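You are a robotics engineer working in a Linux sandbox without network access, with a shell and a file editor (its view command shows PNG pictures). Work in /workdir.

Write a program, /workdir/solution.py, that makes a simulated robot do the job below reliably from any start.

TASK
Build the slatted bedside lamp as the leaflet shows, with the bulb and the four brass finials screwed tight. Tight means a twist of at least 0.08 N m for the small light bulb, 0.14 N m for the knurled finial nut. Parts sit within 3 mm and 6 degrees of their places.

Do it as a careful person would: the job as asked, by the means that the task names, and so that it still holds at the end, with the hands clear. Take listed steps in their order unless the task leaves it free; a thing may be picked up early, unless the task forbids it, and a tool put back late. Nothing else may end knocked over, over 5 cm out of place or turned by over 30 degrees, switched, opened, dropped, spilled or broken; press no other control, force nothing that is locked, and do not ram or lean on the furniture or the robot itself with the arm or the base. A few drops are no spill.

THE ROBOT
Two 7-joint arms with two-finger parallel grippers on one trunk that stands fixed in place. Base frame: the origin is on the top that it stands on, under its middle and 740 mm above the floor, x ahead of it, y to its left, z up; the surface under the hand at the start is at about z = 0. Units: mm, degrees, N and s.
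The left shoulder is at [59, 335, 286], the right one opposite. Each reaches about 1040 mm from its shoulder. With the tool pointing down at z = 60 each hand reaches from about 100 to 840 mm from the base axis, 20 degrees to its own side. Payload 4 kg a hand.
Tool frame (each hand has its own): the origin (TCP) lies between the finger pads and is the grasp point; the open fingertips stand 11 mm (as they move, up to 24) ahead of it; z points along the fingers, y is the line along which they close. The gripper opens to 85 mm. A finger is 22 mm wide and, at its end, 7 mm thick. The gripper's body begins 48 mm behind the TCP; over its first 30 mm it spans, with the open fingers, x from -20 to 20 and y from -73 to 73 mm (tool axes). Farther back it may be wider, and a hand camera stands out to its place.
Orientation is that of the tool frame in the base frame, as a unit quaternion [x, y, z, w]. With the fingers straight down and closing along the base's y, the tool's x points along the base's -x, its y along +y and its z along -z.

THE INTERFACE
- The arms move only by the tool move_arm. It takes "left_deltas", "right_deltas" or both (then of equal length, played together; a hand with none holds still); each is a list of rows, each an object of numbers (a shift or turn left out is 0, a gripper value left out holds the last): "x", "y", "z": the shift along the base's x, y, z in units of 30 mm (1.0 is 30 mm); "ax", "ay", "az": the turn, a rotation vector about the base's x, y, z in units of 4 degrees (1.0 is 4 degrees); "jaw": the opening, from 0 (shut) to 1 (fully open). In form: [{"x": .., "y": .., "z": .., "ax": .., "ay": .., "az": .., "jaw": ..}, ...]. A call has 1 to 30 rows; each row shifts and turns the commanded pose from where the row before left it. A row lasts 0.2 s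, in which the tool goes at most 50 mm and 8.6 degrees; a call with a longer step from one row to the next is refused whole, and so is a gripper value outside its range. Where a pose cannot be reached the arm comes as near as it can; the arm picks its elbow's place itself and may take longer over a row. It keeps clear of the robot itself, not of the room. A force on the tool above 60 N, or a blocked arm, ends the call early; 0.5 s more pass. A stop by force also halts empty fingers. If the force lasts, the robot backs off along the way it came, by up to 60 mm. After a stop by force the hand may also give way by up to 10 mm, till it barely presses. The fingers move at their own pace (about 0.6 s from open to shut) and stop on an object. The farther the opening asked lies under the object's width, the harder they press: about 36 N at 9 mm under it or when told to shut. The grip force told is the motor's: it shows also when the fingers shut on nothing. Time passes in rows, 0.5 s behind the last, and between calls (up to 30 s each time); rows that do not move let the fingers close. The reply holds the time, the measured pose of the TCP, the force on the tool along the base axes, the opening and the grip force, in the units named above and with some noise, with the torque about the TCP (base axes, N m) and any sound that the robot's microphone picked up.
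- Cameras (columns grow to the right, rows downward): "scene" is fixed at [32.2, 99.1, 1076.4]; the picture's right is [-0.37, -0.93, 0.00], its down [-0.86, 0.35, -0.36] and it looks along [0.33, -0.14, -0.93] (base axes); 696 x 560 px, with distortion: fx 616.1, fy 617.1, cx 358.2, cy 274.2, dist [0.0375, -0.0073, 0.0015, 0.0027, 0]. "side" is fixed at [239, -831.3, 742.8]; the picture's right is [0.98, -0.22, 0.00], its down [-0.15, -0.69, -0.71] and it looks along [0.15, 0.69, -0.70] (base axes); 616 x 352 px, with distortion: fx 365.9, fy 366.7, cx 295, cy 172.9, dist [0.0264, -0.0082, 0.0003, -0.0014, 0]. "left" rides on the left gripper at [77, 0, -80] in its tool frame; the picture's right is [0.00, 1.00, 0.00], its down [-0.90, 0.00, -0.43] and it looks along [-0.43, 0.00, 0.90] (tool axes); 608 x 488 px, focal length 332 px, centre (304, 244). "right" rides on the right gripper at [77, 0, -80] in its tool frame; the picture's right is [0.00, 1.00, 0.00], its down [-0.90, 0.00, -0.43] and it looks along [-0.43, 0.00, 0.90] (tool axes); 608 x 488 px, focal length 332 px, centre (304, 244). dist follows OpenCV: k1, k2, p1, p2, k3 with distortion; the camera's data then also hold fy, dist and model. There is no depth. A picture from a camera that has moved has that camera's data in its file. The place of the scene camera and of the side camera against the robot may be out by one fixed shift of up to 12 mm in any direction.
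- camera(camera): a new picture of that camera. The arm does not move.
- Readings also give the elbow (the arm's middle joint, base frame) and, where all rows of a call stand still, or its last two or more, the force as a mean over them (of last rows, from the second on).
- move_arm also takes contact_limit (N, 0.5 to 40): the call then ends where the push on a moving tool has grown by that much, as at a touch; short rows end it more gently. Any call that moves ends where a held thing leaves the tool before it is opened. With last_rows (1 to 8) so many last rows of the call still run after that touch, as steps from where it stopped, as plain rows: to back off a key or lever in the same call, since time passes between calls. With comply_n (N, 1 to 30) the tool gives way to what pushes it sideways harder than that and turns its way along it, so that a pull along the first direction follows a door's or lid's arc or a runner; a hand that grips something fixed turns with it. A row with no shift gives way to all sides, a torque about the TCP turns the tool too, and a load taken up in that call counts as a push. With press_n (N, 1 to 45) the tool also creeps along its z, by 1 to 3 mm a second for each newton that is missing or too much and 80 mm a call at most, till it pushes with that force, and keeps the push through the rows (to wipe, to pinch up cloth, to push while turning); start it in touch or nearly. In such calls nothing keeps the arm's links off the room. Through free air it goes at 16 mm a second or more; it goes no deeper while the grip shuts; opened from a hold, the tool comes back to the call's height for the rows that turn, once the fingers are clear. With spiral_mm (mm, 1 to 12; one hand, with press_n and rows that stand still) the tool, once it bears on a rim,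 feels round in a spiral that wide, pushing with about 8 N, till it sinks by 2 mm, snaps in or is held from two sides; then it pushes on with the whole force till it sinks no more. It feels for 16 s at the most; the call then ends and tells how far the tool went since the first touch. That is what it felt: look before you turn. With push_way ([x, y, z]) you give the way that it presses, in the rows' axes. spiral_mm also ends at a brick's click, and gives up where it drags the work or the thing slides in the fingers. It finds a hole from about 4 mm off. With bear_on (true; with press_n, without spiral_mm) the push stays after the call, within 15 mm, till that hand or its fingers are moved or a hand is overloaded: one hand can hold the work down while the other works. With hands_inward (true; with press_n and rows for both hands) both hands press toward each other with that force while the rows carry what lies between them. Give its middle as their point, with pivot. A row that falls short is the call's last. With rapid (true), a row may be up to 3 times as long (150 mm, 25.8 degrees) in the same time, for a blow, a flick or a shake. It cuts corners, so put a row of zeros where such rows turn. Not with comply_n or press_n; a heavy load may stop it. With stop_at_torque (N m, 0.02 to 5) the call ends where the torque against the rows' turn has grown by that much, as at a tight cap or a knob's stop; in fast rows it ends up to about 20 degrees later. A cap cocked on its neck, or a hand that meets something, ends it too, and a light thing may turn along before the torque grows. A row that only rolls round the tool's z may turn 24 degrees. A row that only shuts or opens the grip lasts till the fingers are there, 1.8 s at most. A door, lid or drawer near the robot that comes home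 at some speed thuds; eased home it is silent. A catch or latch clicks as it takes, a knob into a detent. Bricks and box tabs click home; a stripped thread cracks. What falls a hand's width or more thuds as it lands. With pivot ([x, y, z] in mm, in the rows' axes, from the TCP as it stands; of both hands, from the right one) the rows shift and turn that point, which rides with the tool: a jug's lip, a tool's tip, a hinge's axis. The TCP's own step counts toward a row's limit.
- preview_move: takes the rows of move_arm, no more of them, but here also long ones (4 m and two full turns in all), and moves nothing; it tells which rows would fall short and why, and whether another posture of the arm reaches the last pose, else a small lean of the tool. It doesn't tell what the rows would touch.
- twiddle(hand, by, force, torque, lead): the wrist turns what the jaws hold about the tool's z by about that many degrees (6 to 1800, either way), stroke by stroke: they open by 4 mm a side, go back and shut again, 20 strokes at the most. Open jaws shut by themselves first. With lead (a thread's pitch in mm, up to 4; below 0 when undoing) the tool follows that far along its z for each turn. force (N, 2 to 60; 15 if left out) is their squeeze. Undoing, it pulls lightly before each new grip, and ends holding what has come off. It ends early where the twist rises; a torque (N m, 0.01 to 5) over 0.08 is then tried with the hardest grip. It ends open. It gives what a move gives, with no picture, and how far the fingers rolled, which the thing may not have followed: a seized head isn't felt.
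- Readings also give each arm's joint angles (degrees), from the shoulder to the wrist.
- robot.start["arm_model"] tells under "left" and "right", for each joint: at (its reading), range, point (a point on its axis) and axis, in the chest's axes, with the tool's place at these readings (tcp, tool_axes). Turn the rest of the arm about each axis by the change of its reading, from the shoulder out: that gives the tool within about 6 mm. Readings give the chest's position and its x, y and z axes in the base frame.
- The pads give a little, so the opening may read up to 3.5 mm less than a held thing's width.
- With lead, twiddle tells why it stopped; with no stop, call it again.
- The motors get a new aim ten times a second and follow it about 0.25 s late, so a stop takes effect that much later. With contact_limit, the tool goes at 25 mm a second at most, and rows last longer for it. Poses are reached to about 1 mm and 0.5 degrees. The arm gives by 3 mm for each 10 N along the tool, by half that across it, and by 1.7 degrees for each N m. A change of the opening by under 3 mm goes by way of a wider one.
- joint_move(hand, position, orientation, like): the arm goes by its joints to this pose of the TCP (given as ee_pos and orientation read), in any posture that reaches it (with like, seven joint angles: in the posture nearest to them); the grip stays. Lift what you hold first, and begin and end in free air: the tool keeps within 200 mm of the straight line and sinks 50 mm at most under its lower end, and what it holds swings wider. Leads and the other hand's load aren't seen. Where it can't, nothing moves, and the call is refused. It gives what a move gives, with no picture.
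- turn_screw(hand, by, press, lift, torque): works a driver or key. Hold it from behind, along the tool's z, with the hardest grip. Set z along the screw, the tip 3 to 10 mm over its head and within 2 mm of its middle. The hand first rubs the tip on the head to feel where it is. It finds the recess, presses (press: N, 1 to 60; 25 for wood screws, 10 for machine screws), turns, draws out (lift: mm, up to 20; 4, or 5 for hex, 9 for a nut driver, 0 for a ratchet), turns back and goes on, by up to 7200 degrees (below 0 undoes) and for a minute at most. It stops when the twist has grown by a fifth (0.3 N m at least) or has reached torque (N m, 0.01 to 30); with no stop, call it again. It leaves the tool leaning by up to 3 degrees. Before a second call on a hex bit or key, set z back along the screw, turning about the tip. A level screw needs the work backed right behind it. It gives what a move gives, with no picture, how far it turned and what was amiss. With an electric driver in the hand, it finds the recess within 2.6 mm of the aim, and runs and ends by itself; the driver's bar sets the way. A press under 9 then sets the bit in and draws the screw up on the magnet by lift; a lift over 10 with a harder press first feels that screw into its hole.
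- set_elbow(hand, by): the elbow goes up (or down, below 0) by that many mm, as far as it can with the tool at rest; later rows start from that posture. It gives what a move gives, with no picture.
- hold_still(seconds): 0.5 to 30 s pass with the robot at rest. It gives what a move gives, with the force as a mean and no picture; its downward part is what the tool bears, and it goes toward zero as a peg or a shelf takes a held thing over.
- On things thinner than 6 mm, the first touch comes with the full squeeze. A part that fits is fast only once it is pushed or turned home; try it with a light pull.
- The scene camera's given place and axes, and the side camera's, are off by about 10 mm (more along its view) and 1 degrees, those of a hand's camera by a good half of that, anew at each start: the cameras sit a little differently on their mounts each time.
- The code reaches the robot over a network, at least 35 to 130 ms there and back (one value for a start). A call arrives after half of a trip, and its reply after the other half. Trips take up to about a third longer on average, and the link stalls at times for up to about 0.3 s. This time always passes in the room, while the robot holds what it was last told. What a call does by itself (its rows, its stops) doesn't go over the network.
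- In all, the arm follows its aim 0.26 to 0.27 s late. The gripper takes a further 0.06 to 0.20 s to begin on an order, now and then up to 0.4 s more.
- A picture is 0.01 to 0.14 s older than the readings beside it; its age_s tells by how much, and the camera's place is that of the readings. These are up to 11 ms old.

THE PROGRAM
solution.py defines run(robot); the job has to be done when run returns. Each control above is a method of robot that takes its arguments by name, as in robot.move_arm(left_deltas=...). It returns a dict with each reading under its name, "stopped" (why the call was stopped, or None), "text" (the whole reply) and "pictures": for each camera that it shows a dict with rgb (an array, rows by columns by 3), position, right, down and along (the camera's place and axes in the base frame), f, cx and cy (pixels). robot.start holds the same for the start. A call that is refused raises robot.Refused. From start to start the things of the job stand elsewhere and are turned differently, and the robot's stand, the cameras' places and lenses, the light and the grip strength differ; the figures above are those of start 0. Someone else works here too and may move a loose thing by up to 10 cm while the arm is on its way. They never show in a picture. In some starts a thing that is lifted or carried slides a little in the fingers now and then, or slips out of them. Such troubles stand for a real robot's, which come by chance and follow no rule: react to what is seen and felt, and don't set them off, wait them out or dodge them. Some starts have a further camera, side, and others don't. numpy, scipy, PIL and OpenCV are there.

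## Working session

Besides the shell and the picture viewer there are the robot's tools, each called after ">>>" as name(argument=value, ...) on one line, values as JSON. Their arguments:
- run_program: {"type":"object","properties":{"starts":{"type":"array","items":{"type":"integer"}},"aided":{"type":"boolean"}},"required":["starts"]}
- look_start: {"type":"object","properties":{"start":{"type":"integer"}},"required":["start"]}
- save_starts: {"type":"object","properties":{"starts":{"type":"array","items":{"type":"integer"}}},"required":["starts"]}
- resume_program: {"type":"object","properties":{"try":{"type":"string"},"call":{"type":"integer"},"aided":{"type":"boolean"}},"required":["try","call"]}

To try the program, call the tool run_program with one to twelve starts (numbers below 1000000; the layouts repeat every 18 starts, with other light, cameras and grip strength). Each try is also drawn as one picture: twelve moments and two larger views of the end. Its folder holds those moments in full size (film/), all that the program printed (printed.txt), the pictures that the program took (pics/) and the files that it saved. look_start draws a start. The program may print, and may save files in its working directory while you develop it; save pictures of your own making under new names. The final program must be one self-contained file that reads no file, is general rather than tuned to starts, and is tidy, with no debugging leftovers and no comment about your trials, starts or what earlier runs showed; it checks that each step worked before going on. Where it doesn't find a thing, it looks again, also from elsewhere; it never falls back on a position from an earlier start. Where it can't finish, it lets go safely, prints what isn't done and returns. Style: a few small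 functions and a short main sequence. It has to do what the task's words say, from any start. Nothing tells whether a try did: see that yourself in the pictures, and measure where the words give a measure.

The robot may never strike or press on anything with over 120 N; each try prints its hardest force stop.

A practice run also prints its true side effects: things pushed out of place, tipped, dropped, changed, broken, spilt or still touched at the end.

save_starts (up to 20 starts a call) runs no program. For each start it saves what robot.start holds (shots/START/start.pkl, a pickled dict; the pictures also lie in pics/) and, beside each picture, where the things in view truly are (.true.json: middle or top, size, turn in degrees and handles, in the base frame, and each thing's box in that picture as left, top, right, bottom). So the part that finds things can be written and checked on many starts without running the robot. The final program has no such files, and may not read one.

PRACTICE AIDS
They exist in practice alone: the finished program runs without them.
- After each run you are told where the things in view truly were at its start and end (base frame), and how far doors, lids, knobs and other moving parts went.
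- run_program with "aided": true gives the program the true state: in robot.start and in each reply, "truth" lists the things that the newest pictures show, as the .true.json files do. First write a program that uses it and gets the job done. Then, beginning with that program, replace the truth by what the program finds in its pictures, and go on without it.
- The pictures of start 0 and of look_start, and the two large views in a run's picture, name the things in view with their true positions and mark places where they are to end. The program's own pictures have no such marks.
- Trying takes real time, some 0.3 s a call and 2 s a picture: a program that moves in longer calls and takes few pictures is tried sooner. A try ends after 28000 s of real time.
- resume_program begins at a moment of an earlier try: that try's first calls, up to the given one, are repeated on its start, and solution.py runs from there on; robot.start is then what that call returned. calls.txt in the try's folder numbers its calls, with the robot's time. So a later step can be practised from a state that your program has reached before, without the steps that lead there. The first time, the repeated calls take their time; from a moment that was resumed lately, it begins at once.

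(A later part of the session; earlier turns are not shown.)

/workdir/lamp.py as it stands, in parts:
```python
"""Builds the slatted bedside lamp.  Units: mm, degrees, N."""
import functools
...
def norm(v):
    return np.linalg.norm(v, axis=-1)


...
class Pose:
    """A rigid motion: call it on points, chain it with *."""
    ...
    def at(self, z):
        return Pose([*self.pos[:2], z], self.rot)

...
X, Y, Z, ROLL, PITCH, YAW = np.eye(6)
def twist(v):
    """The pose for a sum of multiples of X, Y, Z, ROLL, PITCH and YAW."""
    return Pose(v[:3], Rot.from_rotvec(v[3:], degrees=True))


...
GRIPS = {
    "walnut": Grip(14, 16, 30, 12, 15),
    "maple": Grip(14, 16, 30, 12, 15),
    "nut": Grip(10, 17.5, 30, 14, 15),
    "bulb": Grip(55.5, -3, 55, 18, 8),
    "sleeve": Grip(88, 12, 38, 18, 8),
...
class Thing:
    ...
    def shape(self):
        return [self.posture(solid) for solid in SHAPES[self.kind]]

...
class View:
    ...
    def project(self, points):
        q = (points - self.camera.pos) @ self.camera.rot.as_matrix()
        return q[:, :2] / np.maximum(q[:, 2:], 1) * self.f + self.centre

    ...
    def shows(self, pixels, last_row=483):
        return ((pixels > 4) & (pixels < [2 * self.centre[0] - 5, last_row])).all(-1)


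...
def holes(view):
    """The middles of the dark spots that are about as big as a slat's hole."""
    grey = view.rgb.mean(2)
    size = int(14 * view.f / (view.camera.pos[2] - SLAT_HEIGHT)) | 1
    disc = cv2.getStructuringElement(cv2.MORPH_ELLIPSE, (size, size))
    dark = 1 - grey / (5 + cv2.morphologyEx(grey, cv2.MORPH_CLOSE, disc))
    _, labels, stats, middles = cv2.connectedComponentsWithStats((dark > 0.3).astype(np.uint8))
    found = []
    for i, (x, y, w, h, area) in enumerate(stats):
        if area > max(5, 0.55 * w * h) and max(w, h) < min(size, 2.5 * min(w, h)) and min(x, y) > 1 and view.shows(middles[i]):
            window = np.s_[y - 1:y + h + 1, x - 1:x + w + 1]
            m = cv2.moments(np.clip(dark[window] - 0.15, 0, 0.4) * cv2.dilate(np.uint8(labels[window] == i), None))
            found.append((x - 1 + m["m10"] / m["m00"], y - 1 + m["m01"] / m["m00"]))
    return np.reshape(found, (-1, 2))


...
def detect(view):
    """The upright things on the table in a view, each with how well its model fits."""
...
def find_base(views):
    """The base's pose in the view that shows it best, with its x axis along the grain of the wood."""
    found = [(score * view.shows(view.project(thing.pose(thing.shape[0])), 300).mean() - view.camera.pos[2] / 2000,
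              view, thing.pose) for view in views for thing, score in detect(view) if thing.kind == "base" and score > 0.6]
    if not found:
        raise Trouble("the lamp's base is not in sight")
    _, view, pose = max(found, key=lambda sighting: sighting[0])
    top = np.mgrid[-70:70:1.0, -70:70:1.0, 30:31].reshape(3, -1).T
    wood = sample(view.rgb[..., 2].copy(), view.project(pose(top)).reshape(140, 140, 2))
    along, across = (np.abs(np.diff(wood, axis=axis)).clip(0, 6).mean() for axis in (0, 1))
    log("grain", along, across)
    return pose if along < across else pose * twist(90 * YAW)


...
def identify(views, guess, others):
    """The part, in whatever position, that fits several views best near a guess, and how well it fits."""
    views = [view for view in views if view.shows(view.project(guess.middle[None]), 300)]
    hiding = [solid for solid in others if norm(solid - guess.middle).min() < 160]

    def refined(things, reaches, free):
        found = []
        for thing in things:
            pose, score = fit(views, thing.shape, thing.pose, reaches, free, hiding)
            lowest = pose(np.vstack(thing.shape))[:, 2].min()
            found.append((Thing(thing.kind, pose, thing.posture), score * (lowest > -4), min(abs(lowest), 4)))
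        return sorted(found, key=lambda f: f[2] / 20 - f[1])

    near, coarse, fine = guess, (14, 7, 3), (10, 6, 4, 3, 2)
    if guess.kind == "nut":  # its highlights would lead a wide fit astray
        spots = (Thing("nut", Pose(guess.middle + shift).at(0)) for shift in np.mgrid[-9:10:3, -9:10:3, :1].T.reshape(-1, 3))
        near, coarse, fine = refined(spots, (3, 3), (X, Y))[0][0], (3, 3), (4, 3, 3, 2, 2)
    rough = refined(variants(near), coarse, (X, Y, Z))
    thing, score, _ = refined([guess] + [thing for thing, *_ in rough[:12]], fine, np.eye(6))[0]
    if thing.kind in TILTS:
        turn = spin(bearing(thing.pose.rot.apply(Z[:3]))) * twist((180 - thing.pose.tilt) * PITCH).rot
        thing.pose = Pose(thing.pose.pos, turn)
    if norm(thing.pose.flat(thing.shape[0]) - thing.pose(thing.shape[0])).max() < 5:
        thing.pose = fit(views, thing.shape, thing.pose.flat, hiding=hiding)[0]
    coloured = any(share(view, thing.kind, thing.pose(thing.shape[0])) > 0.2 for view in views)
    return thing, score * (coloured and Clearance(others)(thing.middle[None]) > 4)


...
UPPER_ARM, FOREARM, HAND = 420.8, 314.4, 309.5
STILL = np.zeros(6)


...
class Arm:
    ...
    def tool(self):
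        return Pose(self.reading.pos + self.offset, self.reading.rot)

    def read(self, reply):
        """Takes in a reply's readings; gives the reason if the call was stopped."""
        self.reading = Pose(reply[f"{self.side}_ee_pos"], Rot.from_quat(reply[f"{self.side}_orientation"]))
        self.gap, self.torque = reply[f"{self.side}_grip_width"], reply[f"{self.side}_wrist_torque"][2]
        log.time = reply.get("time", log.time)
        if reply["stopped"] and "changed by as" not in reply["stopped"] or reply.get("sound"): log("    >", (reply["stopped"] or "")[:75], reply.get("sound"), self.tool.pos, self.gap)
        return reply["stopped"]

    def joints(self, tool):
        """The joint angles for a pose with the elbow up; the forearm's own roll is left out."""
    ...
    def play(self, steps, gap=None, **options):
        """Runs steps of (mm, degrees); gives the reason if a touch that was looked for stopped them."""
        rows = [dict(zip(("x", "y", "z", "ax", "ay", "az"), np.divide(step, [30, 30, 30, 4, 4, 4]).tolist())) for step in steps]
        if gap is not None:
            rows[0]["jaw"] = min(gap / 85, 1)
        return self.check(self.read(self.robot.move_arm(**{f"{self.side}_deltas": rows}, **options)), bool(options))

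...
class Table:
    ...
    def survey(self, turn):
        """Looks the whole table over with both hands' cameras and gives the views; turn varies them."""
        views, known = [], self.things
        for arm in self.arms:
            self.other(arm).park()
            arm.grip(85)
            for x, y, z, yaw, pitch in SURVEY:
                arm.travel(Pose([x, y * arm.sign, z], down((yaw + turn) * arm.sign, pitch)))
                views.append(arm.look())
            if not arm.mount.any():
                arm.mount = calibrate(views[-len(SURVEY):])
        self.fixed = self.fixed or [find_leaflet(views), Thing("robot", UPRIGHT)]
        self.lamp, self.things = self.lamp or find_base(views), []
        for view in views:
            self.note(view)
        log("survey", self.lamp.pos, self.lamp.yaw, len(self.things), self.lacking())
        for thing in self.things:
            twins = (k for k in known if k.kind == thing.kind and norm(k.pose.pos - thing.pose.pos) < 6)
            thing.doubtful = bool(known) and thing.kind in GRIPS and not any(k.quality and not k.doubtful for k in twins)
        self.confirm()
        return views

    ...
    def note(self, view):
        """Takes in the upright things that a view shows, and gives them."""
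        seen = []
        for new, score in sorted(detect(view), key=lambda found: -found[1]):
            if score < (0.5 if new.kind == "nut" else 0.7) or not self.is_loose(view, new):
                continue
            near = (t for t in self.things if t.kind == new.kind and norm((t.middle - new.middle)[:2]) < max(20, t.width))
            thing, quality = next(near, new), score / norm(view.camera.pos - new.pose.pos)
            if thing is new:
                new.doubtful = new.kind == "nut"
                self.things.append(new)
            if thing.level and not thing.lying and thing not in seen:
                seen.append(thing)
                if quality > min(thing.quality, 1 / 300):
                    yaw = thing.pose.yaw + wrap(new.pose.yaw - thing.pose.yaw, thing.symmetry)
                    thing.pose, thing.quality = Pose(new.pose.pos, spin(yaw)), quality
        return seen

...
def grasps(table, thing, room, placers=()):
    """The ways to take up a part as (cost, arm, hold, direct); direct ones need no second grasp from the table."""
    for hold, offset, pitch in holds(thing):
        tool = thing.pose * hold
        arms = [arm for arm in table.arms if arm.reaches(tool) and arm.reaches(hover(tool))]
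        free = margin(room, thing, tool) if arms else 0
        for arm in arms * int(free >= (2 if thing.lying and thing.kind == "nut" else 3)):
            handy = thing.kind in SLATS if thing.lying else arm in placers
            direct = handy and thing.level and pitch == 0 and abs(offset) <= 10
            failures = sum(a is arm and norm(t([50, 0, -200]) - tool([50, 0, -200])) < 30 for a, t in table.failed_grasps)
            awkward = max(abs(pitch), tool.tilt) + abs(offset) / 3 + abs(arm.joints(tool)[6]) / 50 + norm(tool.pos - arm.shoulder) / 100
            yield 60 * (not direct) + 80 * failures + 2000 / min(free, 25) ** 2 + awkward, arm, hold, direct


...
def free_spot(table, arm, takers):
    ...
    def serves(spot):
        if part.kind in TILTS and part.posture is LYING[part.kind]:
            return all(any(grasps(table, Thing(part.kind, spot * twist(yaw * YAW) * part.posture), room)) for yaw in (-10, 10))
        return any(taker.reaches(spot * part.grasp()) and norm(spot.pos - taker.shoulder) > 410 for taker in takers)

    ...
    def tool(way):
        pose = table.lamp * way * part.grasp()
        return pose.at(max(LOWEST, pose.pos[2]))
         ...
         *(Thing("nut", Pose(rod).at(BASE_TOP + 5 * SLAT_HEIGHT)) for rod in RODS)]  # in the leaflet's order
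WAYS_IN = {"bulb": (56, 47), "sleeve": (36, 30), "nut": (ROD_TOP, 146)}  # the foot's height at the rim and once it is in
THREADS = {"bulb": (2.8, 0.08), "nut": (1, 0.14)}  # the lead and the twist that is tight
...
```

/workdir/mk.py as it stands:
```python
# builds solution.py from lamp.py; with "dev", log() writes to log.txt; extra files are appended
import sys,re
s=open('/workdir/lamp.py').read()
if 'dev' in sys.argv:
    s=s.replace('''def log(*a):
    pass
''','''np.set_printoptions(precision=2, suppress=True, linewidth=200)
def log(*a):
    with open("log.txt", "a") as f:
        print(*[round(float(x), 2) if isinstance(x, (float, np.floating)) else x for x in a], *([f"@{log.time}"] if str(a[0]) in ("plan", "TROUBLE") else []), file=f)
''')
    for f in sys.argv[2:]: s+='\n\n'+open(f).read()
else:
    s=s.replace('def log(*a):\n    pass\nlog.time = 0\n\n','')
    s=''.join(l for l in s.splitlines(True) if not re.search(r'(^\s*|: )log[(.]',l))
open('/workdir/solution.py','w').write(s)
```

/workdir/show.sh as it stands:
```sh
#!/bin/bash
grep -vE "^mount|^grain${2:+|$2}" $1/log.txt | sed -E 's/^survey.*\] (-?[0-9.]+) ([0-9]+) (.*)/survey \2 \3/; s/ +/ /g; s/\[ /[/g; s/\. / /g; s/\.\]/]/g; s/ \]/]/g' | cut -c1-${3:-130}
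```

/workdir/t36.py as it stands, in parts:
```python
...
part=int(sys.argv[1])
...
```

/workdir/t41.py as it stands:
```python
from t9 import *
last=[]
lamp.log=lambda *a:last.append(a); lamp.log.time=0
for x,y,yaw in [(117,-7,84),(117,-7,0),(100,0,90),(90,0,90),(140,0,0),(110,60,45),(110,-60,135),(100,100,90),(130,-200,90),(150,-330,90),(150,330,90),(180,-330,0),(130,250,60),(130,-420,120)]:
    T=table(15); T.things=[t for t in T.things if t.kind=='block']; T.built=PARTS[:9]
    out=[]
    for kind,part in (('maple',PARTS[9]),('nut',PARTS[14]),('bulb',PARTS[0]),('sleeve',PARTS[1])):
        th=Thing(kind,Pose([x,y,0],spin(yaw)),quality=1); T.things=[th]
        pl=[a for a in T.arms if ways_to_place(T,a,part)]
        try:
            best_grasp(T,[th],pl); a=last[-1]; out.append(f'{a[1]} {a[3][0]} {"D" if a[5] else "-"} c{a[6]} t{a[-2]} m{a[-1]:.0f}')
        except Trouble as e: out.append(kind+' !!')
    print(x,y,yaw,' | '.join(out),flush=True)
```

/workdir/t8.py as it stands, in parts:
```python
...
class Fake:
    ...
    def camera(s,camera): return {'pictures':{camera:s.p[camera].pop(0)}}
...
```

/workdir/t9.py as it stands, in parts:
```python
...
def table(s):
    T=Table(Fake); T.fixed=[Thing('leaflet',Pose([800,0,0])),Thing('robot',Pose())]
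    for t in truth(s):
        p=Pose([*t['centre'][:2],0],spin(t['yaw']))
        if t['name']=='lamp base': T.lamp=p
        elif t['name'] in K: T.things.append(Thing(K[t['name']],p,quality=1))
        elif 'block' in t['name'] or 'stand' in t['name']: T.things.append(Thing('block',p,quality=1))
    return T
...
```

```bash
cd /workdir && python - <<'EOF'
s=open('lamp.py').read()
def rep(a,b,n=1):
    global s
    assert s.count(a)==n,(s.count(a),a)
    s=s.replace(a,b)
rep('''        if area > max(5, 0.55 * w * h) and max(w, h) < min(size, 2.5 * min(w, h)) and min(x, y) > 1 and view.shows(middles[i]):
''','''        roundish = area > max(5, 0.55 * w * h) and max(w, h) < min(size, 2.5 * min(w, h))
        if roundish and min(x, y) > 1 and view.shows(middles[i]):
''')
rep('''    found = [(score * view.shows(view.project(thing.pose(thing.shape[0])), 300).mean() - view.camera.pos[2] / 2000,
              view, thing.pose) for view in views for thing, score in detect(view) if thing.kind == "base" and score > 0.6]
''','''    found = [(score * view.shows(view.project(thing.pose(thing.shape[0])), 300).mean() - view.camera.pos[2] / 2000,
              view, thing.pose)
             for view in views for thing, score in detect(view) if thing.kind == "base" and score > 0.6]
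''')
rep('''        spots = (Thing("nut", Pose(guess.middle + shift).at(0)) for shift in np.mgrid[-9:10:3, -9:10:3, :1].T.reshape(-1, 3))
''','''        shifts = np.mgrid[-9:10:3, -9:10:3, :1].T.reshape(-1, 3)
        spots = (Thing("nut", Pose(guess.middle + shift).at(0)) for shift in shifts)
''')
rep('''        rows = [dict(zip(("x", "y", "z", "ax", "ay", "az"), np.divide(step, [30, 30, 30, 4, 4, 4]).tolist())) for step in steps]
''','''        rows = [dict(zip(ROW_UNITS, np.divide(step, list(ROW_UNITS.values())).tolist())) for step in steps]
''')
rep('''STILL = np.zeros(6)
''','''ROW_UNITS = {"x": 30, "y": 30, "z": 30, "ax": 4, "ay": 4, "az": 4}
STILL = np.zeros(6)
''')
rep('''            twins = (k for k in known if k.kind == thing.kind and norm(k.pose.pos - thing.pose.pos) < 6)
            thing.doubtful = bool(known) and thing.kind in GRIPS and not any(k.quality and not k.doubtful for k in twins)
''','''            twins = (k for k in known if k.kind == thing.kind and norm(k.pose.pos - thing.pose.pos) < 6)
            familiar = any(twin.quality and not twin.doubtful for twin in twins)
            thing.doubtful = bool(known) and thing.kind in GRIPS and not familiar
''')
rep('''            near = (t for t in self.things if t.kind == new.kind and norm((t.middle - new.middle)[:2]) < max(20, t.width))
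''','''            near = (t for t in self.things
                    if t.kind == new.kind and norm((t.middle - new.middle)[:2]) < max(20, t.width))
''')
rep('''            failures = sum(a is arm and norm(t([50, 0, -200]) - tool([50, 0, -200])) < 30 for a, t in table.failed_grasps)
            awkward = max(abs(pitch), tool.tilt) + abs(offset) / 3 + abs(arm.joints(tool)[6]) / 50 + norm(tool.pos - arm.shoulder) / 100
''','''            failures = sum(hand is arm and norm(tried([50, 0, -200]) - tool([50, 0, -200])) < 30
                           for hand, tried in table.failed_grasps)
            awkward = (max(abs(pitch), tool.tilt) + abs(offset) / 3
                       + abs(arm.joints(tool)[6]) / 50 + norm(tool.pos - arm.shoulder) / 100)
''')
rep('''            return all(any(grasps(table, Thing(part.kind, spot * twist(yaw * YAW) * part.posture), room)) for yaw in (-10, 10))
''','''            rolled = (Thing(part.kind, spot * twist(yaw * YAW) * part.posture) for yaw in (-10, 10))
            return all(any(grasps(table, thing, room)) for thing in rolled)
''')
rep('''  # the foot's height at the rim and once it is in''','''  # the foot's height at the rim and once in''')
rep('''"""Builds the slatted bedside lamp.  Units: mm, degrees, N."""''','''"""Builds the slatted bedside lamp.  Units: mm, degrees, N, N m.

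The hand cameras find the parts by fitting their shapes to the pictures. Each part is then fetched, put in its seat by
sight and touch, screwed tight if it has a thread, and checked. After any trouble the table is looked over anew.
"""''')
open('lamp.py','w').write(s)
EOF
python mk.py && awk 'length>120{print FILENAME":"FNR": "length": "$0}' solution.py; sed -n 1,24p solution.py; python - <<'EOF'
import ast,re
s=open('/workdir/solution.py').read(); t=ast.parse(s)
names=[n.name for n in ast.walk(t) if isinstance(n,(ast.FunctionDef,ast.ClassDef))]+[x.id for n in t.body if isinstance(n,ast.Assign) for tg in n.targets for x in ast.walk(tg) if isinstance(x,ast.Name)]
print('used once:',[n for n in names if len(re.findall(r'\b'+n+r'\b',s))<2])
# unused locals
for f in ast.walk(t):
    if isinstance(f,ast.FunctionDef):
        st={n.id for n in ast.walk(f) if isinstance(n,ast.Name) and isinstance(n.ctx,ast.Store)}; ld={n.id for n in ast.walk(f) if isinstance(n,ast.Name) and isinstance(n.ctx,ast.Load)}
        if st-ld-{'_'}: print(f.name,st-ld)
EOF
python mk.py dev; cp lamp.py lamp_v6.py; timeout 200 python t41.py | head -2
```

```text
"""Builds the slatted bedside lamp.  Units: mm, degrees, N, N m.

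The hand cameras find the parts by fitting their shapes to the pictures. Each part is then fetched, put in its seat by
sight and touch, screwed tight if it has a thread, and checked. After any trouble the table is looked over anew.
"""
import functools
import itertools
from collections import Counter
from dataclasses import dataclass

import cv2
import numpy as np
from scipy import ndimage
from scipy.optimize import least_squares
from scipy.spatial.transform import Rotation as Rot


class Trouble(Exception):
    """A step did not go as it should."""


# ---------------------------------------------------------------- geometry

def wrap(angle, period=360):
used once: ['run', '__mul__']
117 -7 84 maple r - c110 t15 m12 | nut l D c13 t0 m17 | bulb l D c12 t0 m17 | sleeve l D c12 t0 m17
117 -7 0 maple r D c12 t0 m29 | nut r D c13 t0 m17 | bulb l D c12 t0 m17 | sleeve l D c12 t0 m17
Traceback (most recent call last):
  File "/workdir/t41.py", line 13, in <module>
    print(x,y,yaw,' | '.join(out),flush=True)
    ~~~~~^^^^^^^^^^^^^^^^^^^^^^^^^^^^^^^^^^^^
BrokenPipeError: [Errno 32] Broken pipe
Exception ignored on flushing sys.stdout:
BrokenPipeError: [Errno 32] Broken pipe
```

>>> run_program(starts=[303,305,400,401,402,403])

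```text
start 303: the program ran to its end; ended at 1853 s after 715 calls; force stops 0; side effects: none; picture: runs/042_start303/film.png
truly, at the start (base frame, mm): lamp base middle [352.0, -87.0, 75.0], turned 4.0 degrees; frosted sleeve middle [413.0, -378.0, 52.0], turned -59.0 degrees; walnut slat middle [395.0, 195.0, 11.0], turned 176.0 degrees; walnut slat middle [423.0, 360.0, 11.0], turned -169.0 degrees; maple slat middle [575.0, -345.0, 11.0], turned -159.0 degrees; maple slat middle [272.0, -290.0, 11.0], turned -162.0 degrees; walnut slat middle [269.0, 290.0, 11.0], turned -166.0 degrees; walnut slat middle [535.0, -78.0, 11.0], turned 175.0 degrees; maple slat middle [177.0, -27.0, 11.0], turned 81.0 degrees; maple slat middle [193.0, -411.0, 11.0], turned 2.0 degrees; walnut slat middle [348.0, 146.0, 11.0], turned 7.0 degrees; walnut slat middle [319.0, 66.0, 11.0], turned -17.0 degrees; small light bulb middle [570.0, -236.0, 39.0], turned 91.0 degrees; knurled finial nut middle [520.0, 238.0, 11.0], turned 72.0 degrees; knurled finial nut middle [190.0, 230.0, 11.0], turned 89.0 degrees; knurled finial nut middle [520.0, 65.0, 11.0], turned -148.0 degrees
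truly, at the end (base frame, mm): lamp base middle [352.0, -88.0, 75.0], turned 2.0 degrees; frosted sleeve middle [351.0, -88.0, 82.0], turned -43.0 degrees; walnut slat middle [354.0, -144.0, 85.0], turned -178.0 degrees; walnut slat middle [350.0, -32.0, 129.0], turned -178.0 degrees; maple slat middle [296.0, -91.0, 107.0], turned -88.0 degrees; maple slat middle [296.0, -90.0, 63.0], turned 92.0 degrees; walnut slat middle [354.0, -144.0, 129.0], turned -178.0 degrees; walnut slat middle [349.0, -33.0, 41.0], turned -178.0 degrees; maple slat middle [407.0, -86.0, 63.0], turned 92.0 degrees; maple slat middle [407.0, -86.0, 107.0], turned -88.0 degrees; walnut slat middle [349.0, -33.0, 85.0], turned 2.0 degrees; walnut slat middle [354.0, -144.0, 41.0], turned 2.0 degrees; small light bulb middle [352.0, -88.0, 78.0], turned 87.0 degrees; knurled finial nut middle [410.0, -142.0, 151.0], turned 7.0 degrees; knurled finial nut middle [298.0, -146.0, 151.0], turned -5.0 degrees; knurled finial nut middle [294.0, -34.0, 151.0], turned 149.0 degrees

start 305: the program ran to its end; ended at 1044 s after 576 calls; force stops 0; side effects: none; picture: runs/042_start305/film.png
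truly, at the start (base frame, mm): lamp base middle [358.0, -283.0, 75.0], turned -1.0 degrees; frosted sleeve middle [554.0, -567.0, 52.0], turned -81.0 degrees; walnut slat middle [445.0, 205.0, 11.0], turned 124.0 degrees; walnut slat middle [243.0, 89.0, 11.0], turned -11.0 degrees; maple slat middle [145.0, -508.0, 11.0], turned -34.0 degrees; maple slat middle [263.0, -656.0, 11.0], turned 52.0 degrees; walnut slat middle [310.0, 226.0, 11.0], turned 96.0 degrees; walnut slat middle [357.0, -13.0, 11.0], turned -2.0 degrees; maple slat middle [257.0, -410.0, 11.0], turned -1.0 degrees; maple slat middle [318.0, -489.0, 11.0], turned 23.0 degrees; walnut slat middle [294.0, -147.0, 11.0], turned 12.0 degrees; walnut slat middle [181.0, -67.0, 11.0], turned -11.0 degrees; small light bulb middle [494.0, -367.0, 39.0], turned 16.0 degrees; knurled finial nut middle [487.0, -100.0, 11.0], turned -15.0 degrees; knurled finial nut middle [370.0, 27.0, 11.0], turned 58.0 degrees; knurled finial nut middle [499.0, 8.0, 11.0], turned 12.0 degrees
truly, at the end (base frame, mm): lamp base middle [358.0, -283.0, 75.0], turned -1.0 degrees; frosted sleeve middle [821.0, -569.0, 19.0], turned -180.0 degrees; walnut slat middle [445.0, 205.0, 11.0], turned 124.0 degrees; walnut slat middle [243.0, 89.0, 11.0], turned -11.0 degrees; maple slat middle [145.0, -508.0, 11.0], turned -34.0 degrees; maple slat middle [263.0, -656.0, 11.0], turned 52.0 degrees; walnut slat middle [310.0, 226.0, 11.0], turned 96.0 degrees; walnut slat middle [357.0, -13.0, 11.0], turned -2.0 degrees; maple slat middle [257.0, -410.0, 11.0], turned -1.0 degrees; maple slat middle [318.0, -489.0, 11.0], turned 23.0 degrees; walnut slat middle [294.0, -147.0, 11.0], turned 12.0 degrees; walnut slat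 middle [181.0, -67.0, 11.0], turned -11.0 degrees; small light bulb middle [358.0, -283.0, 78.0], turned 26.0 degrees; knurled finial nut middle [487.0, -100.0, 11.0], turned -15.0 degrees; knurled finial nut middle [370.0, 27.0, 11.0], turned 58.0 degrees; knurled finial nut middle [499.0, 8.0, 11.0], turned 12.0 degrees
Stopped, as no suitable part is in sight and in reach. Not mounted: sleeve, walnut, walnut, maple, maple, walnut, walnut, maple, maple, walnut, walnut, nut, nut, nut, nut

start 400: the program ran to its end; ended at 1817 s after 726 calls; force stops 0; side effects: none; picture: runs/042_start400/film.png
truly, at the start (base frame, mm): lamp base middle [351.0, -92.0, 75.0], turned -96.0 degrees; frosted sleeve middle [649.0, -138.0, 52.0], turned 10.0 degrees; walnut slat middle [132.0, 119.0, 11.0], turned -163.0 degrees; walnut slat middle [372.0, 348.0, 11.0], turned 165.0 degrees; maple slat middle [337.0, -278.0, 11.0], turned 8.0 degrees; maple slat middle [261.0, -367.0, 11.0], turned -26.0 degrees; walnut slat middle [316.0, 228.0, 11.0], turned -5.0 degrees; walnut slat middle [352.0, 142.0, 11.0], turned -14.0 degrees; maple slat middle [650.0, -234.0, 11.0], turned -11.0 degrees; maple slat middle [244.0, -227.0, 11.0], turned 4.0 degrees; walnut slat middle [339.0, 51.0, 11.0], turned 161.0 degrees; walnut slat middle [511.0, -46.0, 11.0], turned 107.0 degrees; small light bulb middle [468.0, -375.0, 39.0], turned -79.0 degrees; knurled finial nut middle [456.0, 77.0, 11.0], turned -14.0 degrees; knurled finial nut middle [183.0, -123.0, 11.0], turned 171.0 degrees; knurled finial nut middle [485.0, 143.0, 11.0], turned -24.0 degrees
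truly, at the end (base frame, mm): lamp base middle [351.0, -92.0, 75.0], turned -95.0 degrees; frosted sleeve middle [352.0, -92.0, 82.0], turned -83.0 degrees; walnut slat middle [407.0, -97.0, 85.0], turned -95.0 degrees; walnut slat middle [296.0, -86.0, 129.0], turned 85.0 degrees; maple slat middle [346.0, -148.0, 63.0], turned -5.0 degrees; maple slat middle [346.0, -147.0, 107.0], turned -5.0 degrees; walnut slat middle [406.0, -97.0, 129.0], turned -95.0 degrees; walnut slat middle [295.0, -87.0, 85.0], turned -95.0 degrees; maple slat middle [357.0, -36.0, 107.0], turned -5.0 degrees; maple slat middle [356.0, -36.0, 63.0], turned -5.0 degrees; walnut slat middle [407.0, -97.0, 41.0], turned 85.0 degrees; walnut slat middle [295.0, -86.0, 41.0], turned 85.0 degrees; small light bulb middle [351.0, -92.0, 78.0], turned 16.0 degrees; knurled finial nut middle [290.0, -142.0, 151.0], turned -108.0 degrees; knurled finial nut middle [301.0, -31.0, 151.0], turned 100.0 degrees; knurled finial nut middle [402.0, -153.0, 151.0], turned -126.0 degrees

start 401: the program ran to its end; ended at 2208 s after 935 calls; force stops 0; side effects: none; picture: runs/042_start401/film.png
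truly, at the start (base frame, mm): lamp base middle [366.0, -18.0, 75.0], turned -82.0 degrees; frosted sleeve middle [236.0, -179.0, 52.0], turned 40.0 degrees; walnut slat middle [381.0, 400.0, 11.0], turned -99.0 degrees; walnut slat middle [261.0, 309.0, 11.0], turned -4.0 degrees; maple slat middle [368.0, -486.0, 11.0], turned -116.0 degrees; maple slat middle [477.0, -315.0, 11.0], turned -15.0 degrees; walnut slat middle [295.0, 236.0, 11.0], turned -21.0 degrees; walnut slat middle [423.0, 144.0, 11.0], turned 174.0 degrees; maple slat middle [515.0, -8.0, 11.0], turned -98.0 degrees; maple slat middle [567.0, -179.0, 11.0], turned -29.0 degrees; walnut slat middle [143.0, 27.0, 11.0], turned -171.0 degrees; walnut slat middle [491.0, 369.0, 11.0], turned -147.0 degrees; small light bulb middle [339.0, -337.0, 39.0], turned -96.0 degrees; knurled finial nut middle [455.0, 190.0, 11.0], turned 100.0 degrees; knurled finial nut middle [538.0, 124.0, 11.0], turned 83.0 degrees; knurled finial nut middle [191.0, -56.0, 11.0], turned 30.0 degrees
truly, at the end (base frame, mm): lamp base middle [365.0, -17.0, 75.0], turned -82.0 degrees; frosted sleeve middle [366.0, -18.0, 82.0], turned 8.0 degrees; walnut slat middle [310.0, -25.0, 129.0], turned 98.0 degrees; walnut slat middle [420.0, -9.0, 85.0], turned -82.0 degrees; maple slat middle [357.0, 38.0, 107.0], turned 8.0 degrees; maple slat middle [373.0, -72.0, 107.0], turned 8.0 degrees; walnut slat middle [309.0, -25.0, 85.0], turned -82.0 degrees; walnut slat middle [420.0, -9.0, 41.0], turned 98.0 degrees; maple slat middle [357.0, 38.0, 63.0], turned -172.0 degrees; maple slat middle [372.0, -73.0, 63.0], turned 8.0 degrees; walnut slat middle [309.0, -24.0, 41.0], turned 98.0 degrees; walnut slat middle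 [420.0, -10.0, 129.0], turned 98.0 degrees; small light bulb middle [365.0, -17.0, 78.0], turned 124.0 degrees; knurled finial nut middle [428.0, -65.0, 151.0], turned 10.0 degrees; knurled finial nut middle [317.0, -80.0, 151.0], turned 157.0 degrees; knurled finial nut middle [301.0, 31.0, 151.0], turned 33.0 degrees

start 402: the program ran to its end; ended at 2354 s after 1017 calls; force stops 0; side effects: none; picture: runs/042_start402/film.png
truly, at the start (base frame, mm): lamp base middle [368.0, -228.0, 75.0], turned -179.0 degrees; frosted sleeve middle [375.0, -637.0, 52.0], turned -154.0 degrees; walnut slat middle [214.0, 218.0, 11.0], turned -142.0 degrees; walnut slat middle [428.0, 155.0, 11.0], turned -137.0 degrees; maple slat middle [519.0, -592.0, 11.0], turned -75.0 degrees; maple slat middle [556.0, -355.0, 11.0], turned -157.0 degrees; walnut slat middle [399.0, 44.0, 11.0], turned 178.0 degrees; walnut slat middle [269.0, -14.0, 11.0], turned 2.0 degrees; maple slat middle [294.0, -470.0, 11.0], turned -172.0 degrees; maple slat middle [168.0, -601.0, 11.0], turned -155.0 degrees; walnut slat middle [229.0, -67.0, 11.0], turned 8.0 degrees; walnut slat middle [187.0, -250.0, 11.0], turned 46.0 degrees; small light bulb middle [548.0, -452.0, 39.0], turned -47.0 degrees; knurled finial nut middle [494.0, -114.0, 11.0], turned -10.0 degrees; knurled finial nut middle [540.0, -258.0, 11.0], turned -161.0 degrees; knurled finial nut middle [531.0, 99.0, 11.0], turned -46.0 degrees
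truly, at the end (base frame, mm): lamp base middle [367.0, -228.0, 75.0], turned 179.0 degrees; frosted sleeve middle [367.0, -227.0, 82.0], turned -112.0 degrees; walnut slat middle [369.0, -172.0, 129.0], turned 179.0 degrees; walnut slat middle [367.0, -283.0, 129.0], turned 179.0 degrees; maple slat middle [423.0, -229.0, 63.0], turned 89.0 degrees; maple slat middle [423.0, -229.0, 107.0], turned 89.0 degrees; walnut slat middle [367.0, -284.0, 85.0], turned 179.0 degrees; walnut slat middle [369.0, -172.0, 85.0], turned -1.0 degrees; maple slat middle [312.0, -227.0, 63.0], turned -91.0 degrees; maple slat middle [312.0, -226.0, 107.0], turned 89.0 degrees; walnut slat middle [369.0, -172.0, 41.0], turned -1.0 degrees; walnut slat middle [367.0, -284.0, 41.0], turned -1.0 degrees; small light bulb middle [367.0, -228.0, 78.0], turned -43.0 degrees; knurled finial nut middle [312.0, -171.0, 151.0], turned -62.0 degrees; knurled finial nut middle [310.0, -283.0, 151.0], turned 164.0 degrees; knurled finial nut middle [422.0, -285.0, 151.0], turned -137.0 degrees

start 403: the program ran to its end; ended at 2407 s after 1060 calls; force stops 0; side effects: none; picture: runs/042_start403/film.png
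truly, at the start (base frame, mm): lamp base middle [339.0, -97.0, 75.0], turned -94.0 degrees; frosted sleeve middle [509.0, -364.0, 52.0], turned 41.0 degrees; walnut slat middle [443.0, 290.0, 11.0], turned 139.0 degrees; walnut slat middle [205.0, 258.0, 11.0], turned -5.0 degrees; maple slat middle [276.0, -403.0, 11.0], turned 0.0 degrees; maple slat middle [282.0, -303.0, 11.0], turned -28.0 degrees; walnut slat middle [473.0, -23.0, 11.0], turned -75.0 degrees; walnut slat middle [350.0, 174.0, 11.0], turned -9.0 degrees; maple slat middle [291.0, -483.0, 11.0], turned 3.0 degrees; maple slat middle [178.0, -119.0, 11.0], turned -53.0 degrees; walnut slat middle [53.0, 86.0, 11.0], turned 2.0 degrees; walnut slat middle [194.0, 41.0, 11.0], turned -7.0 degrees; small light bulb middle [149.0, -269.0, 39.0], turned -33.0 degrees; knurled finial nut middle [289.0, 369.0, 11.0], turned -19.0 degrees; knurled finial nut middle [396.0, 66.0, 11.0], turned 100.0 degrees; knurled finial nut middle [290.0, 320.0, 11.0], turned 105.0 degrees
truly, at the end (base frame, mm): lamp base middle [340.0, -97.0, 75.0], turned -95.0 degrees; frosted sleeve middle [339.0, -98.0, 82.0], turned 41.0 degrees; walnut slat middle [284.0, -92.0, 129.0], turned 85.0 degrees; walnut slat middle [395.0, -101.0, 129.0], turned -95.0 degrees; maple slat middle [335.0, -153.0, 107.0], turned -4.0 degrees; maple slat middle [336.0, -153.0, 63.0], turned 175.0 degrees; walnut slat middle [396.0, -102.0, 41.0], turned -94.0 degrees; walnut slat middle [284.0, -93.0, 85.0], turned -94.0 degrees; maple slat middle [345.0, -42.0, 107.0], turned -5.0 degrees; maple slat middle [344.0, -41.0, 63.0], turned -4.0 degrees; walnut slat middle [395.0, -101.0, 85.0], turned -95.0 degrees; walnut slat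 middle [284.0, -92.0, 41.0], turned -95.0 degrees; small light bulb middle [340.0, -97.0, 78.0], turned -170.0 degrees; knurled finial nut middle [391.0, -157.0, 151.0], turned 129.0 degrees; knurled finial nut middle [289.0, -37.0, 151.0], turned 34.0 degrees; knurled finial nut middle [280.0, -148.0, 151.0], turned -3.0 degrees
```

```bash
cd /workdir; ./show.sh runs/042_start305 "turn " 170 | head -70
```

```text
survey 17 []
plan bulb [494 -367] right -191 True 8 [0 0 53] 0 45.84 @77.9
 seen True [-0.27 -0.55] -0.03 1.0
 seen True [-0.12 -0.18] -0.1 0.87
 at [0.34 0.13 0.84]
 held 44.3 [-0.47 -0.34] 0.0 0.68
 lamp [357.22 -283.02] -181.19 0.97
 slide 44.3 [0 0 0.24] 0.0 0.79 [0.29 -0.35 0.02]
 lined [-1.12 -0.27] [-0.32 0.08 -0.07] 58.18
 lower 43 47.8
 in [-0.52 -0.16] -181
 pressed 47.78
 twiddle 940.0 42.2 64.8
 > the twist at the wrist rose to the torque asked for None [357.89 -283.35 93.32] 64.8
 twiddle 119.0 41.9 64.8
 lamp [358.06 -282.74] -181.22 0.93
 check 1 [-0.07 -0.02 -1.58] 1.0
plan sleeve [554 -567] right -206 True 9 [0 0 100] 0 205.4 @224.2
 seen True [-0.19 0.24] -0.12 1.0
 seen False [1.51 -0.41] 0.0 0.03
plan sleeve [477 -521] right -203 True 8 [0 0 100] 0 124.37 @242.2
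 seen True [-0.14 0.51] 0.17 1.0
 seen False [-0.16 -0.37] 0.0 1.0
 at [0.41 -0.54 0.01]
 held 58.1 [-0.14 0.29] 0.0 1.0
 > stopped in row 5 (right hand): the held thing left the tool; the commanded None [476.23 -519.12 200.28] 50.2
TROUBLE a part slipped out of the fingers @262.4
survey 15 ['sleeve']
 check 5 [0.42 -0.54 -0.17] 0.16
 search sleeve [405 177 46]0.11 [400 100 32]0.15 [427 -118 30]0.00 [456 -83 34]0.15
TROUBLE no suitable part is in sight and in reach @378.6
survey 15 ['sleeve']
 check 5 [0.62 -0.78 0.09] 0.18
 search sleeve [390 110 37]0.10 [400 179 147]0.11 [424 -106 33]0.16 [452 -75 32]0.16 [440 -86 55]0.16
TROUBLE no suitable part is in sight and in reach @507.0
survey 15 ['sleeve']
 check 5 [0.45 -0.04 -1.63] 0.19
 search sleeve [404 156 37]0.11 [477 137 48]0.10 [395 197 32]0.11
TROUBLE no suitable part is in sight and in reach @636.7
survey 15 ['sleeve']
 check 5 [0.32 -0.34 0.26] 0.19
 search sleeve [407 178 42]0.24 [398 118 30]0.14 [380 125 36]0.15
TROUBLE no suitable part is in sight and in reach @763.9
survey 15 ['sleeve']
 check 5 [-0.24 -0.18 -0.91] 0.19
 search sleeve [400 120 32]0.07 [390 175 42]0.21 [445 -102 32]0.19 [448 -104 41]0.15
TROUBLE no suitable part is in sight and in reach @889.6
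survey 15 ['sleeve']
 check 5 [0.02 0.07 -1.74] 0.19
 search sleeve [409 177 38]0.20 [410 200 56]0.08 [471 139 39]0.10 [440 -111 55]0.10 [437 138 33]0.08
TROUBLE no suitable part is in sight and in reach @1018.4
```

View /workdir/runs/042_start305/film.png

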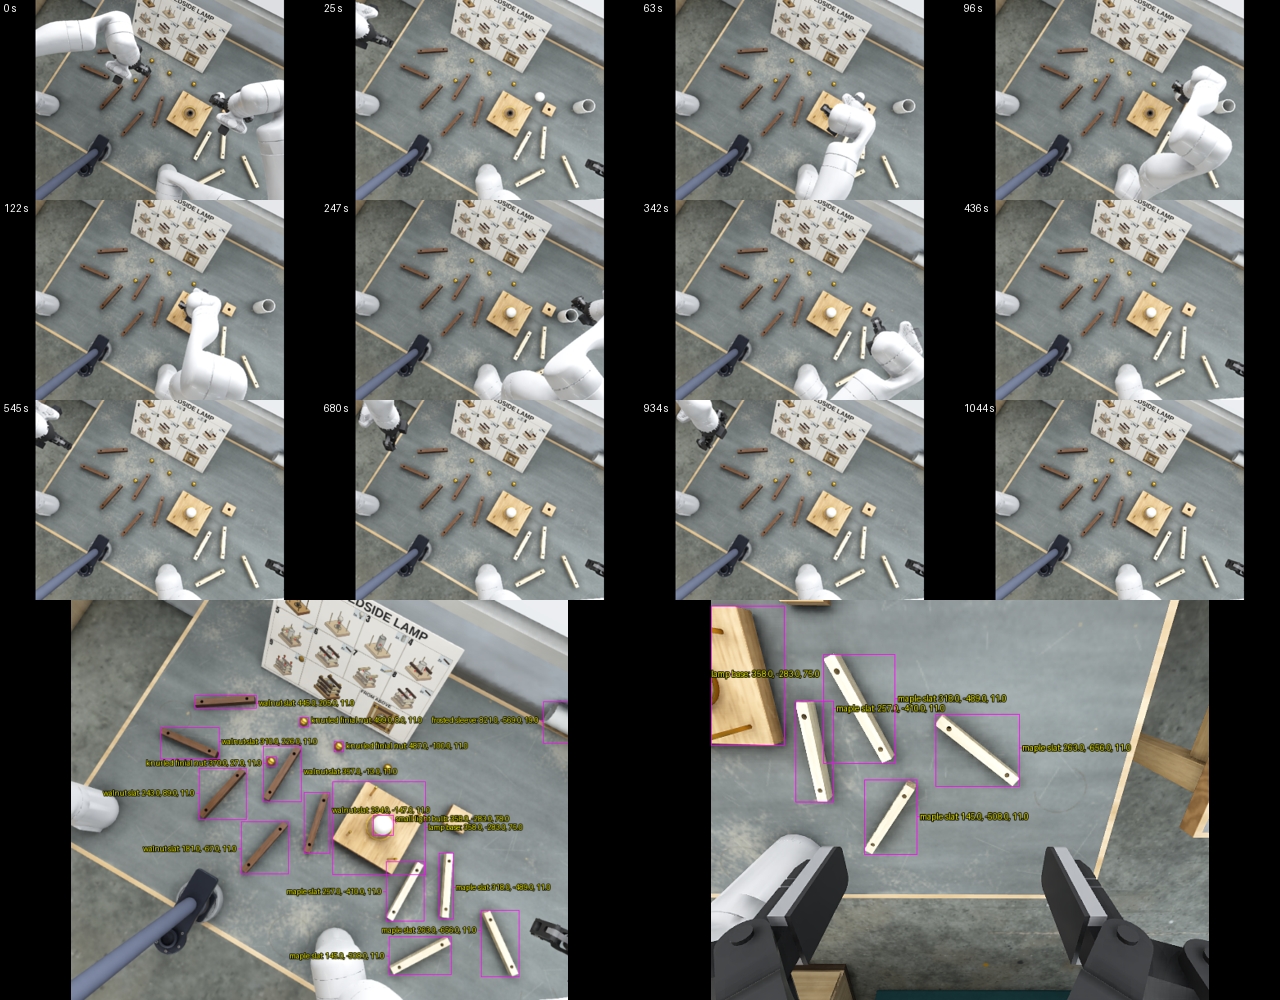

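```bash
cd /workdir && for d in runs/02[5-9]* runs/03[0-2]* runs/034* runs/042*; do [ -f $d/log.txt ] || continue; grep -q DROP $d/log.txt && continue; awk -v d=$d '/^plan/{p=$0; n=0; st=""} /^  (held|lamp|slide|lined|lower|aside|in )/{st=st" "$1} /left the tool/{l=$0; sub(/.*None|.*thud/,"",l); pos=l} /TROUBLE.*slip/{split(p,a," "); t0=p; sub(/.*@/,"",t0); t1=$0; sub(/.*@/,"",t1); q=p; sub(/\].*/,"]",q); print substr(d,6), q, pos, "dt", t1-t0, st; pos=""}' $d/log.txt; done; echo; for d in runs/042*; do echo $d $(grep -c TROUBLE $d/log.txt); grep TROUBLE $d/log.txt | head -5; done
```

```text
028_start205 plan walnut [54. 86.]  dt 22.5  held
028_start209 plan sleeve [ 547. -381.]  [ 545.5 -379.3  259.7] 50.5 dt 28.6  held
028_start209 plan sleeve [ 539. -420.]  [ 540.7 -417.6  200.6] 50.5 dt 26.2  held
028_start209 plan maple [ 305. -196.]  [ 302.2 -198.4  130.4] 0.1 dt 28  held
028_start209 plan maple [ 330. -451.]  [ 330.6 -451.5  167.7] 0.0 dt 28.7  held
028_start210 plan maple [ 203. -400.]  [ 282.6 -432.3  274.9] 0.0 dt 24.9  held aside
028_start210 plan nut [ 414. -153.]  [ 415.7 -154.3  129.9] 6.7 dt 19.8  held
028_start210 plan nut [422. -61.]  dt 25  held
028_start211 plan walnut [515. 133.]  [305.8 -57.4 230.2] 0.0 dt 37.5  held lamp slide
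028_start211 plan maple [ 330. -451.]  [ 385.5 -162.2  281.4] 0.1 dt 33.9  held
030_start202 plan nut [439. 221.]  dt 20.7  held
030_start202 plan nutLT [391.  90.]  dt 33  aside
030_start210 plan nut [ 408. -105.]  dt 22.9  held
030_start211 plan maple [ 336. -243.]  dt 26.1  held
030_start211 plan mapleL [ 341. -248.] TROUBLE stopped in row 1 (right hand): the held thing left the tool; the commanded pose is now the measured one @415.2 dt 23.4  held
030_start211 plan maple [ 236. -423.]  [ 291.8 -428.9  271.8] 0.0 dt 32.8  held aside
034_start301 plan sleeve [ 562. -346.]  [ 561.48 -346.37  199.51] 50.6 dt 27.7  held
034_start301 plan walnut [430. 398.]  dt 21.8  held
034_start302 plan walnut [540. 320.]  [539.91 319.85 132.3 ] 0.0 dt 32.3  held
034_start305 plan walnut [446. 206.]  dt 25  held
034_start305 plan walnut [418. 211.]  dt 28.1  held
034_start305 plan walnut [310. 227.]  [311.95 225.31 196.65] 0.0 dt 24.9  held
034_start308 plan maple [ 408. -451.]  dt 31.3  held
042_start305 plan sleeve [ 477. -521.]  [ 476.23 -519.12  200.28] 50.2 dt 20.2  held
042_start401 plan bulbT [ 420. -377.]  dt 31.7 
042_start402 plan maple [ 555. -355.]  dt 21.7  held
042_start402 plan maple [ 294. -469.]  [ 293.6  -350.92  281.3 ] 0.1 dt 34.5  held
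042_start403 plan walnut [204. 257.]  dt 20.7  held

runs/042_start303 0
runs/042_start305 7
TROUBLE a part slipped out of the fingers @262.4
TROUBLE no suitable part is in sight and in reach @378.6
TROUBLE no suitable part is in sight and in reach @507.0
TROUBLE no suitable part is in sight and in reach @636.7
TROUBLE no suitable part is in sight and in reach @763.9
runs/042_start400 0
runs/042_start401 2
TROUBLE no suitable part is in sight and in reach @99.2
TROUBLE a part slipped out of the fingers @249.6
runs/042_start402 2
TROUBLE a part slipped out of the fingers @570.7
TROUBLE a part slipped out of the fingers @868.1
runs/042_start403 2
TROUBLE the arm fell short @102.7
TROUBLE a part slipped out of the fingers @1006.6
```

```bash
cd /workdir && for s in 303 400 401 402 403; do grep -E "turn|pressed" runs/042_start$s/log.txt | sed -E 's/ +turn//; s/ +pressed [0-9.]+/|/' | tr -d '\n'; echo; done; ./show.sh runs/042_start403 "turn |lower|lined|lamp|seen True|twiddle| at |pressed|rose to| in " 150 | head -90
```

```text
| 0.15 0.9| 0.26 0.22| 0.22 0.26| 0.22 0.24| 0.22 0.3
| 0.5| 0.18 0.18 0.05 0.13 0.13 0.11 0.17 0.21 0.29| 0.2 0.21| 0.24 0.24| 0.21 0.23
| 0.22 0.93| 0.15 0.14 0.27| 0.21 0.32| 0.25 0.24| 0.06 0.07 0.06 0.13 0.18 0.18 0.24
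| 0.16 0.85| 0.19 0.26| 0.17 0.31| 0.18 0.4| 0.18 0.15 0.29
| 0.13 0.88| 0.22 0.24| 0.26 0.26| 0.2 0.19 0.24| 0.21 0.24
survey 17 []
plan bulb [148 -269] left -148 True 29 [0 0 52] 0 9.84 @76.3
TROUBLE the arm fell short @102.7
survey 17 []
plan bulb [148 -269] left -177 False 86 [-1 0 53] 15 25.78 @186.7
 seen False [-0.87 -0.8] 0.0 0.65
 seen False [-0.29 -0.13] 0.0 0.66
 held 43.9 [0.23 0.03] 0.0 0.51
 aside [150 -240 0] -180.0 34.0
 slide 43.9 [-0 0 0.59] 0.0 0.65 [-0.55 -0.17 0.03]
plan bulb [151 -242] left -135 True 12 [0 0 53] 0 27.51 @233.3
 held 43.9 [0.55 0.19] 0.0 0.5
 slide 43.3 [-0 0 -1.27] 0.0 0.58 [-0.08 -0.66 0.07]
 check 1 [-0.27 -0.07 0.39] 1.0
plan sleeve [509 -363] right -186 True 8 [0 0 100] 0 162.59 @389.1
 held 56.4 [0.04 0.38] 0.0 0.98
 slide 56.4 [-0 0 0.42] 0.0 0.94 [-0.15 0.08 -0.34]
 check 1 [-0.36 0.06 -0.69] 1.0
plan walnut [473 -22] left -255 True 36 [0 0 30] 0 8.22 @438.1
 seen False [0.1 -0.2] -0.08 0.96
 held 16.1 [0.15 -0.24] 0.14 0.85
 slide 16.1 [-0 0 0.14] 0.0 0.96 [-0.67 -0.73 0.24]
 check 1 [3.62 11.26 103.72] 0.66
plan walnut [193 41] left -187 True 8 [0 0 30] 0 37.24 @489.5
 seen False [0.29 0.01] -0.04 0.98
 held 16.1 [-0.17 0.14] -0.1 0.92
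 slide 16.1 [0 0 -0.2] 0.0 0.94 [-0.42 -0.6 0.18]
 check 1 [0.12 1.02 -1.15] 0.82
plan maple [178 -119] left -233 True 9 [0 0 30] 0 31.62 @540.6
 held 15.9 [0.16 0.26] -0.17 1.0
 slide 15.9 [-0 -0 0.33] 0.0 0.99 [-0.39 -0.68 -0.12]
 check 1 [0.96 3.58 44.35] 0.81
plan maple [282 -303] left -208 False 81 [-30 0 30] 0 68.38 @591.3
 held 15.9 [-0.32 -0.34] 0.27 0.92
 aside [270 -270 0] 0.0 48.71
 slide 15.9 [0 0 0.47] 0.0 1.0 [-0.98 -0.9 0.21]
plan maple [267 -270] left -180 True 12 [0 0 30] 0 48.71 @633.6
 seen False [0.2 -0.22] 0.01 0.99
 held 15.8 [0.39 0.29] 0.2 1.0
 slide 15.8 [-0 0 -0.23] 0.0 0.93 [-0.77 -0.28 -0.16]
 check 1 [-0.64 -1.56 28.21] 0.85
plan walnut [350 173] left -189 True 8 [0 0 30] 0 76.32 @693.6
 seen False [-0.04 0.09] 0.01 0.94
 held 15.9 [0.07 0.45] 0.06 0.92
 slide 15.9 [0 -0 0.31] 0.0 0.98 [-0.72 -0.53 0.37]
 check 1 [-0.13 -0.36 -1.33] 0.92
plan walnut [53 86] right -178 False 89 [-50 0 30] 0 19.3 @738.2
 held 15.9 [-0.11 0.28] -0.38 0.87
 aside [150 90 0] -180.0 52.05
 slide 15.9 [0 0 0.01] 0.0 0.91 [-0.22 0.21 -0.67]
plan walnut [150 89] left -180 True 8 [0 0 30] 0 62.76 @780.3
 held 15.8 [0.37 0.43] 0.04 0.88
 slide 15.8 [0 0 0.02] 0.0 0.96 [-0.92 -1.02 -0.03]
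 check 1 [-0.37 -0.26 -1.42] 0.96
plan maple [275 -404] right -180 False 77 [30 0 30] 0 40.11 @849.1
 seen False [-0.14 0.15] -0.02 1.0
 held 16.0 [1.03 0.24] 0.01 0.93
 aside [360 -390 0] -180.0 45.84
 slide 16.0 [0 -0 0.16] 0.0 0.93 [0.15 0.33 -0.54]
plan maple [360 -391] right -180 True 7 [0 0 30] 0 48.71 @887.0
 seen False [-0.21 0.18] -0.01 1.0
 held 15.8 [0.82 0.19] -0.15 1.0
 slide 15.8 [0 0 -0.32] 0.0 0.99 [-0.45 0.31 -0.33]
 check 1 [-0.36 0.44 -0.55] 0.92
plan maple [291 -483] right -177 True 8 [0 0 30] 0 167.83 @932.7
 held 16.2 [-0.09 -0.06] 0.18 1.0
 slide 16.2 [-0 0 -0.43] 0.0 0.96 [-0.26 0.68 -0]
 check 1 [0.38 -0.39 -0.98] 0.92
plan walnut [204 257] right -185 True 11 [0 0 30] 0 53.4 @985.9
 seen False [0.03 0.15] 0.06 0.99
 held 16.0 [0.12 0.2] 0.15 0.99
TROUBLE a part slipped out of the fingers @1006.6
survey 6 ['walnut']
 check 6 [0.27 -0.54 1.91] 0.15
 search walnut [372 -30 11]0.00 [324 -153 61]0.00 [207 303 8]0.98 [549 44 87]0.31 [538 241 57]0.27 [263 -109 49]0.21 [322 -68 79]0.35 [557 80 73]0.36
 inspect walnut [207 303 8] 2 True [207 303 8] 0 0.97
plan walnutL [207 303] right -183 True 12 [0 0 30] 0 37.24 @1167.8
 seen False [-0.29 -0.83] -0.0 0.93
 seen False [0.26 0.26] -0.02 0.95
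 held 22.1 [-0.53 0.34] -0.14 0.91
 slide 22.1 [-0 0 2.05] -0.0 0.83 [0.07 0.4 -0.2]
 taken 16.1 [0.19 0.33 -0.18]
 aside [450 120 0] -225.0 56.27
 slide 16.1 [0 0 0.06] 0.0 0.89 [-0.42 -0.59 0.07]
plan walnut [450 119] left -225 True 9 [0 0 30] 0 35.73 @1236.9
 seen False [0.17 -0.1] 0.05 0.95
 held 16.0 [-0.07 0.53] -0.05 0.96
 slide 16.0 [0 0 -0.17] 0.0 0.98 [-0.73 -0.69 0.18]
 check 1 [-0.31 0.87 -1.2] 0.97
plan walnut [442 289] left -221 True 9 [0 0 30] 0 125.03 @1281.7
```

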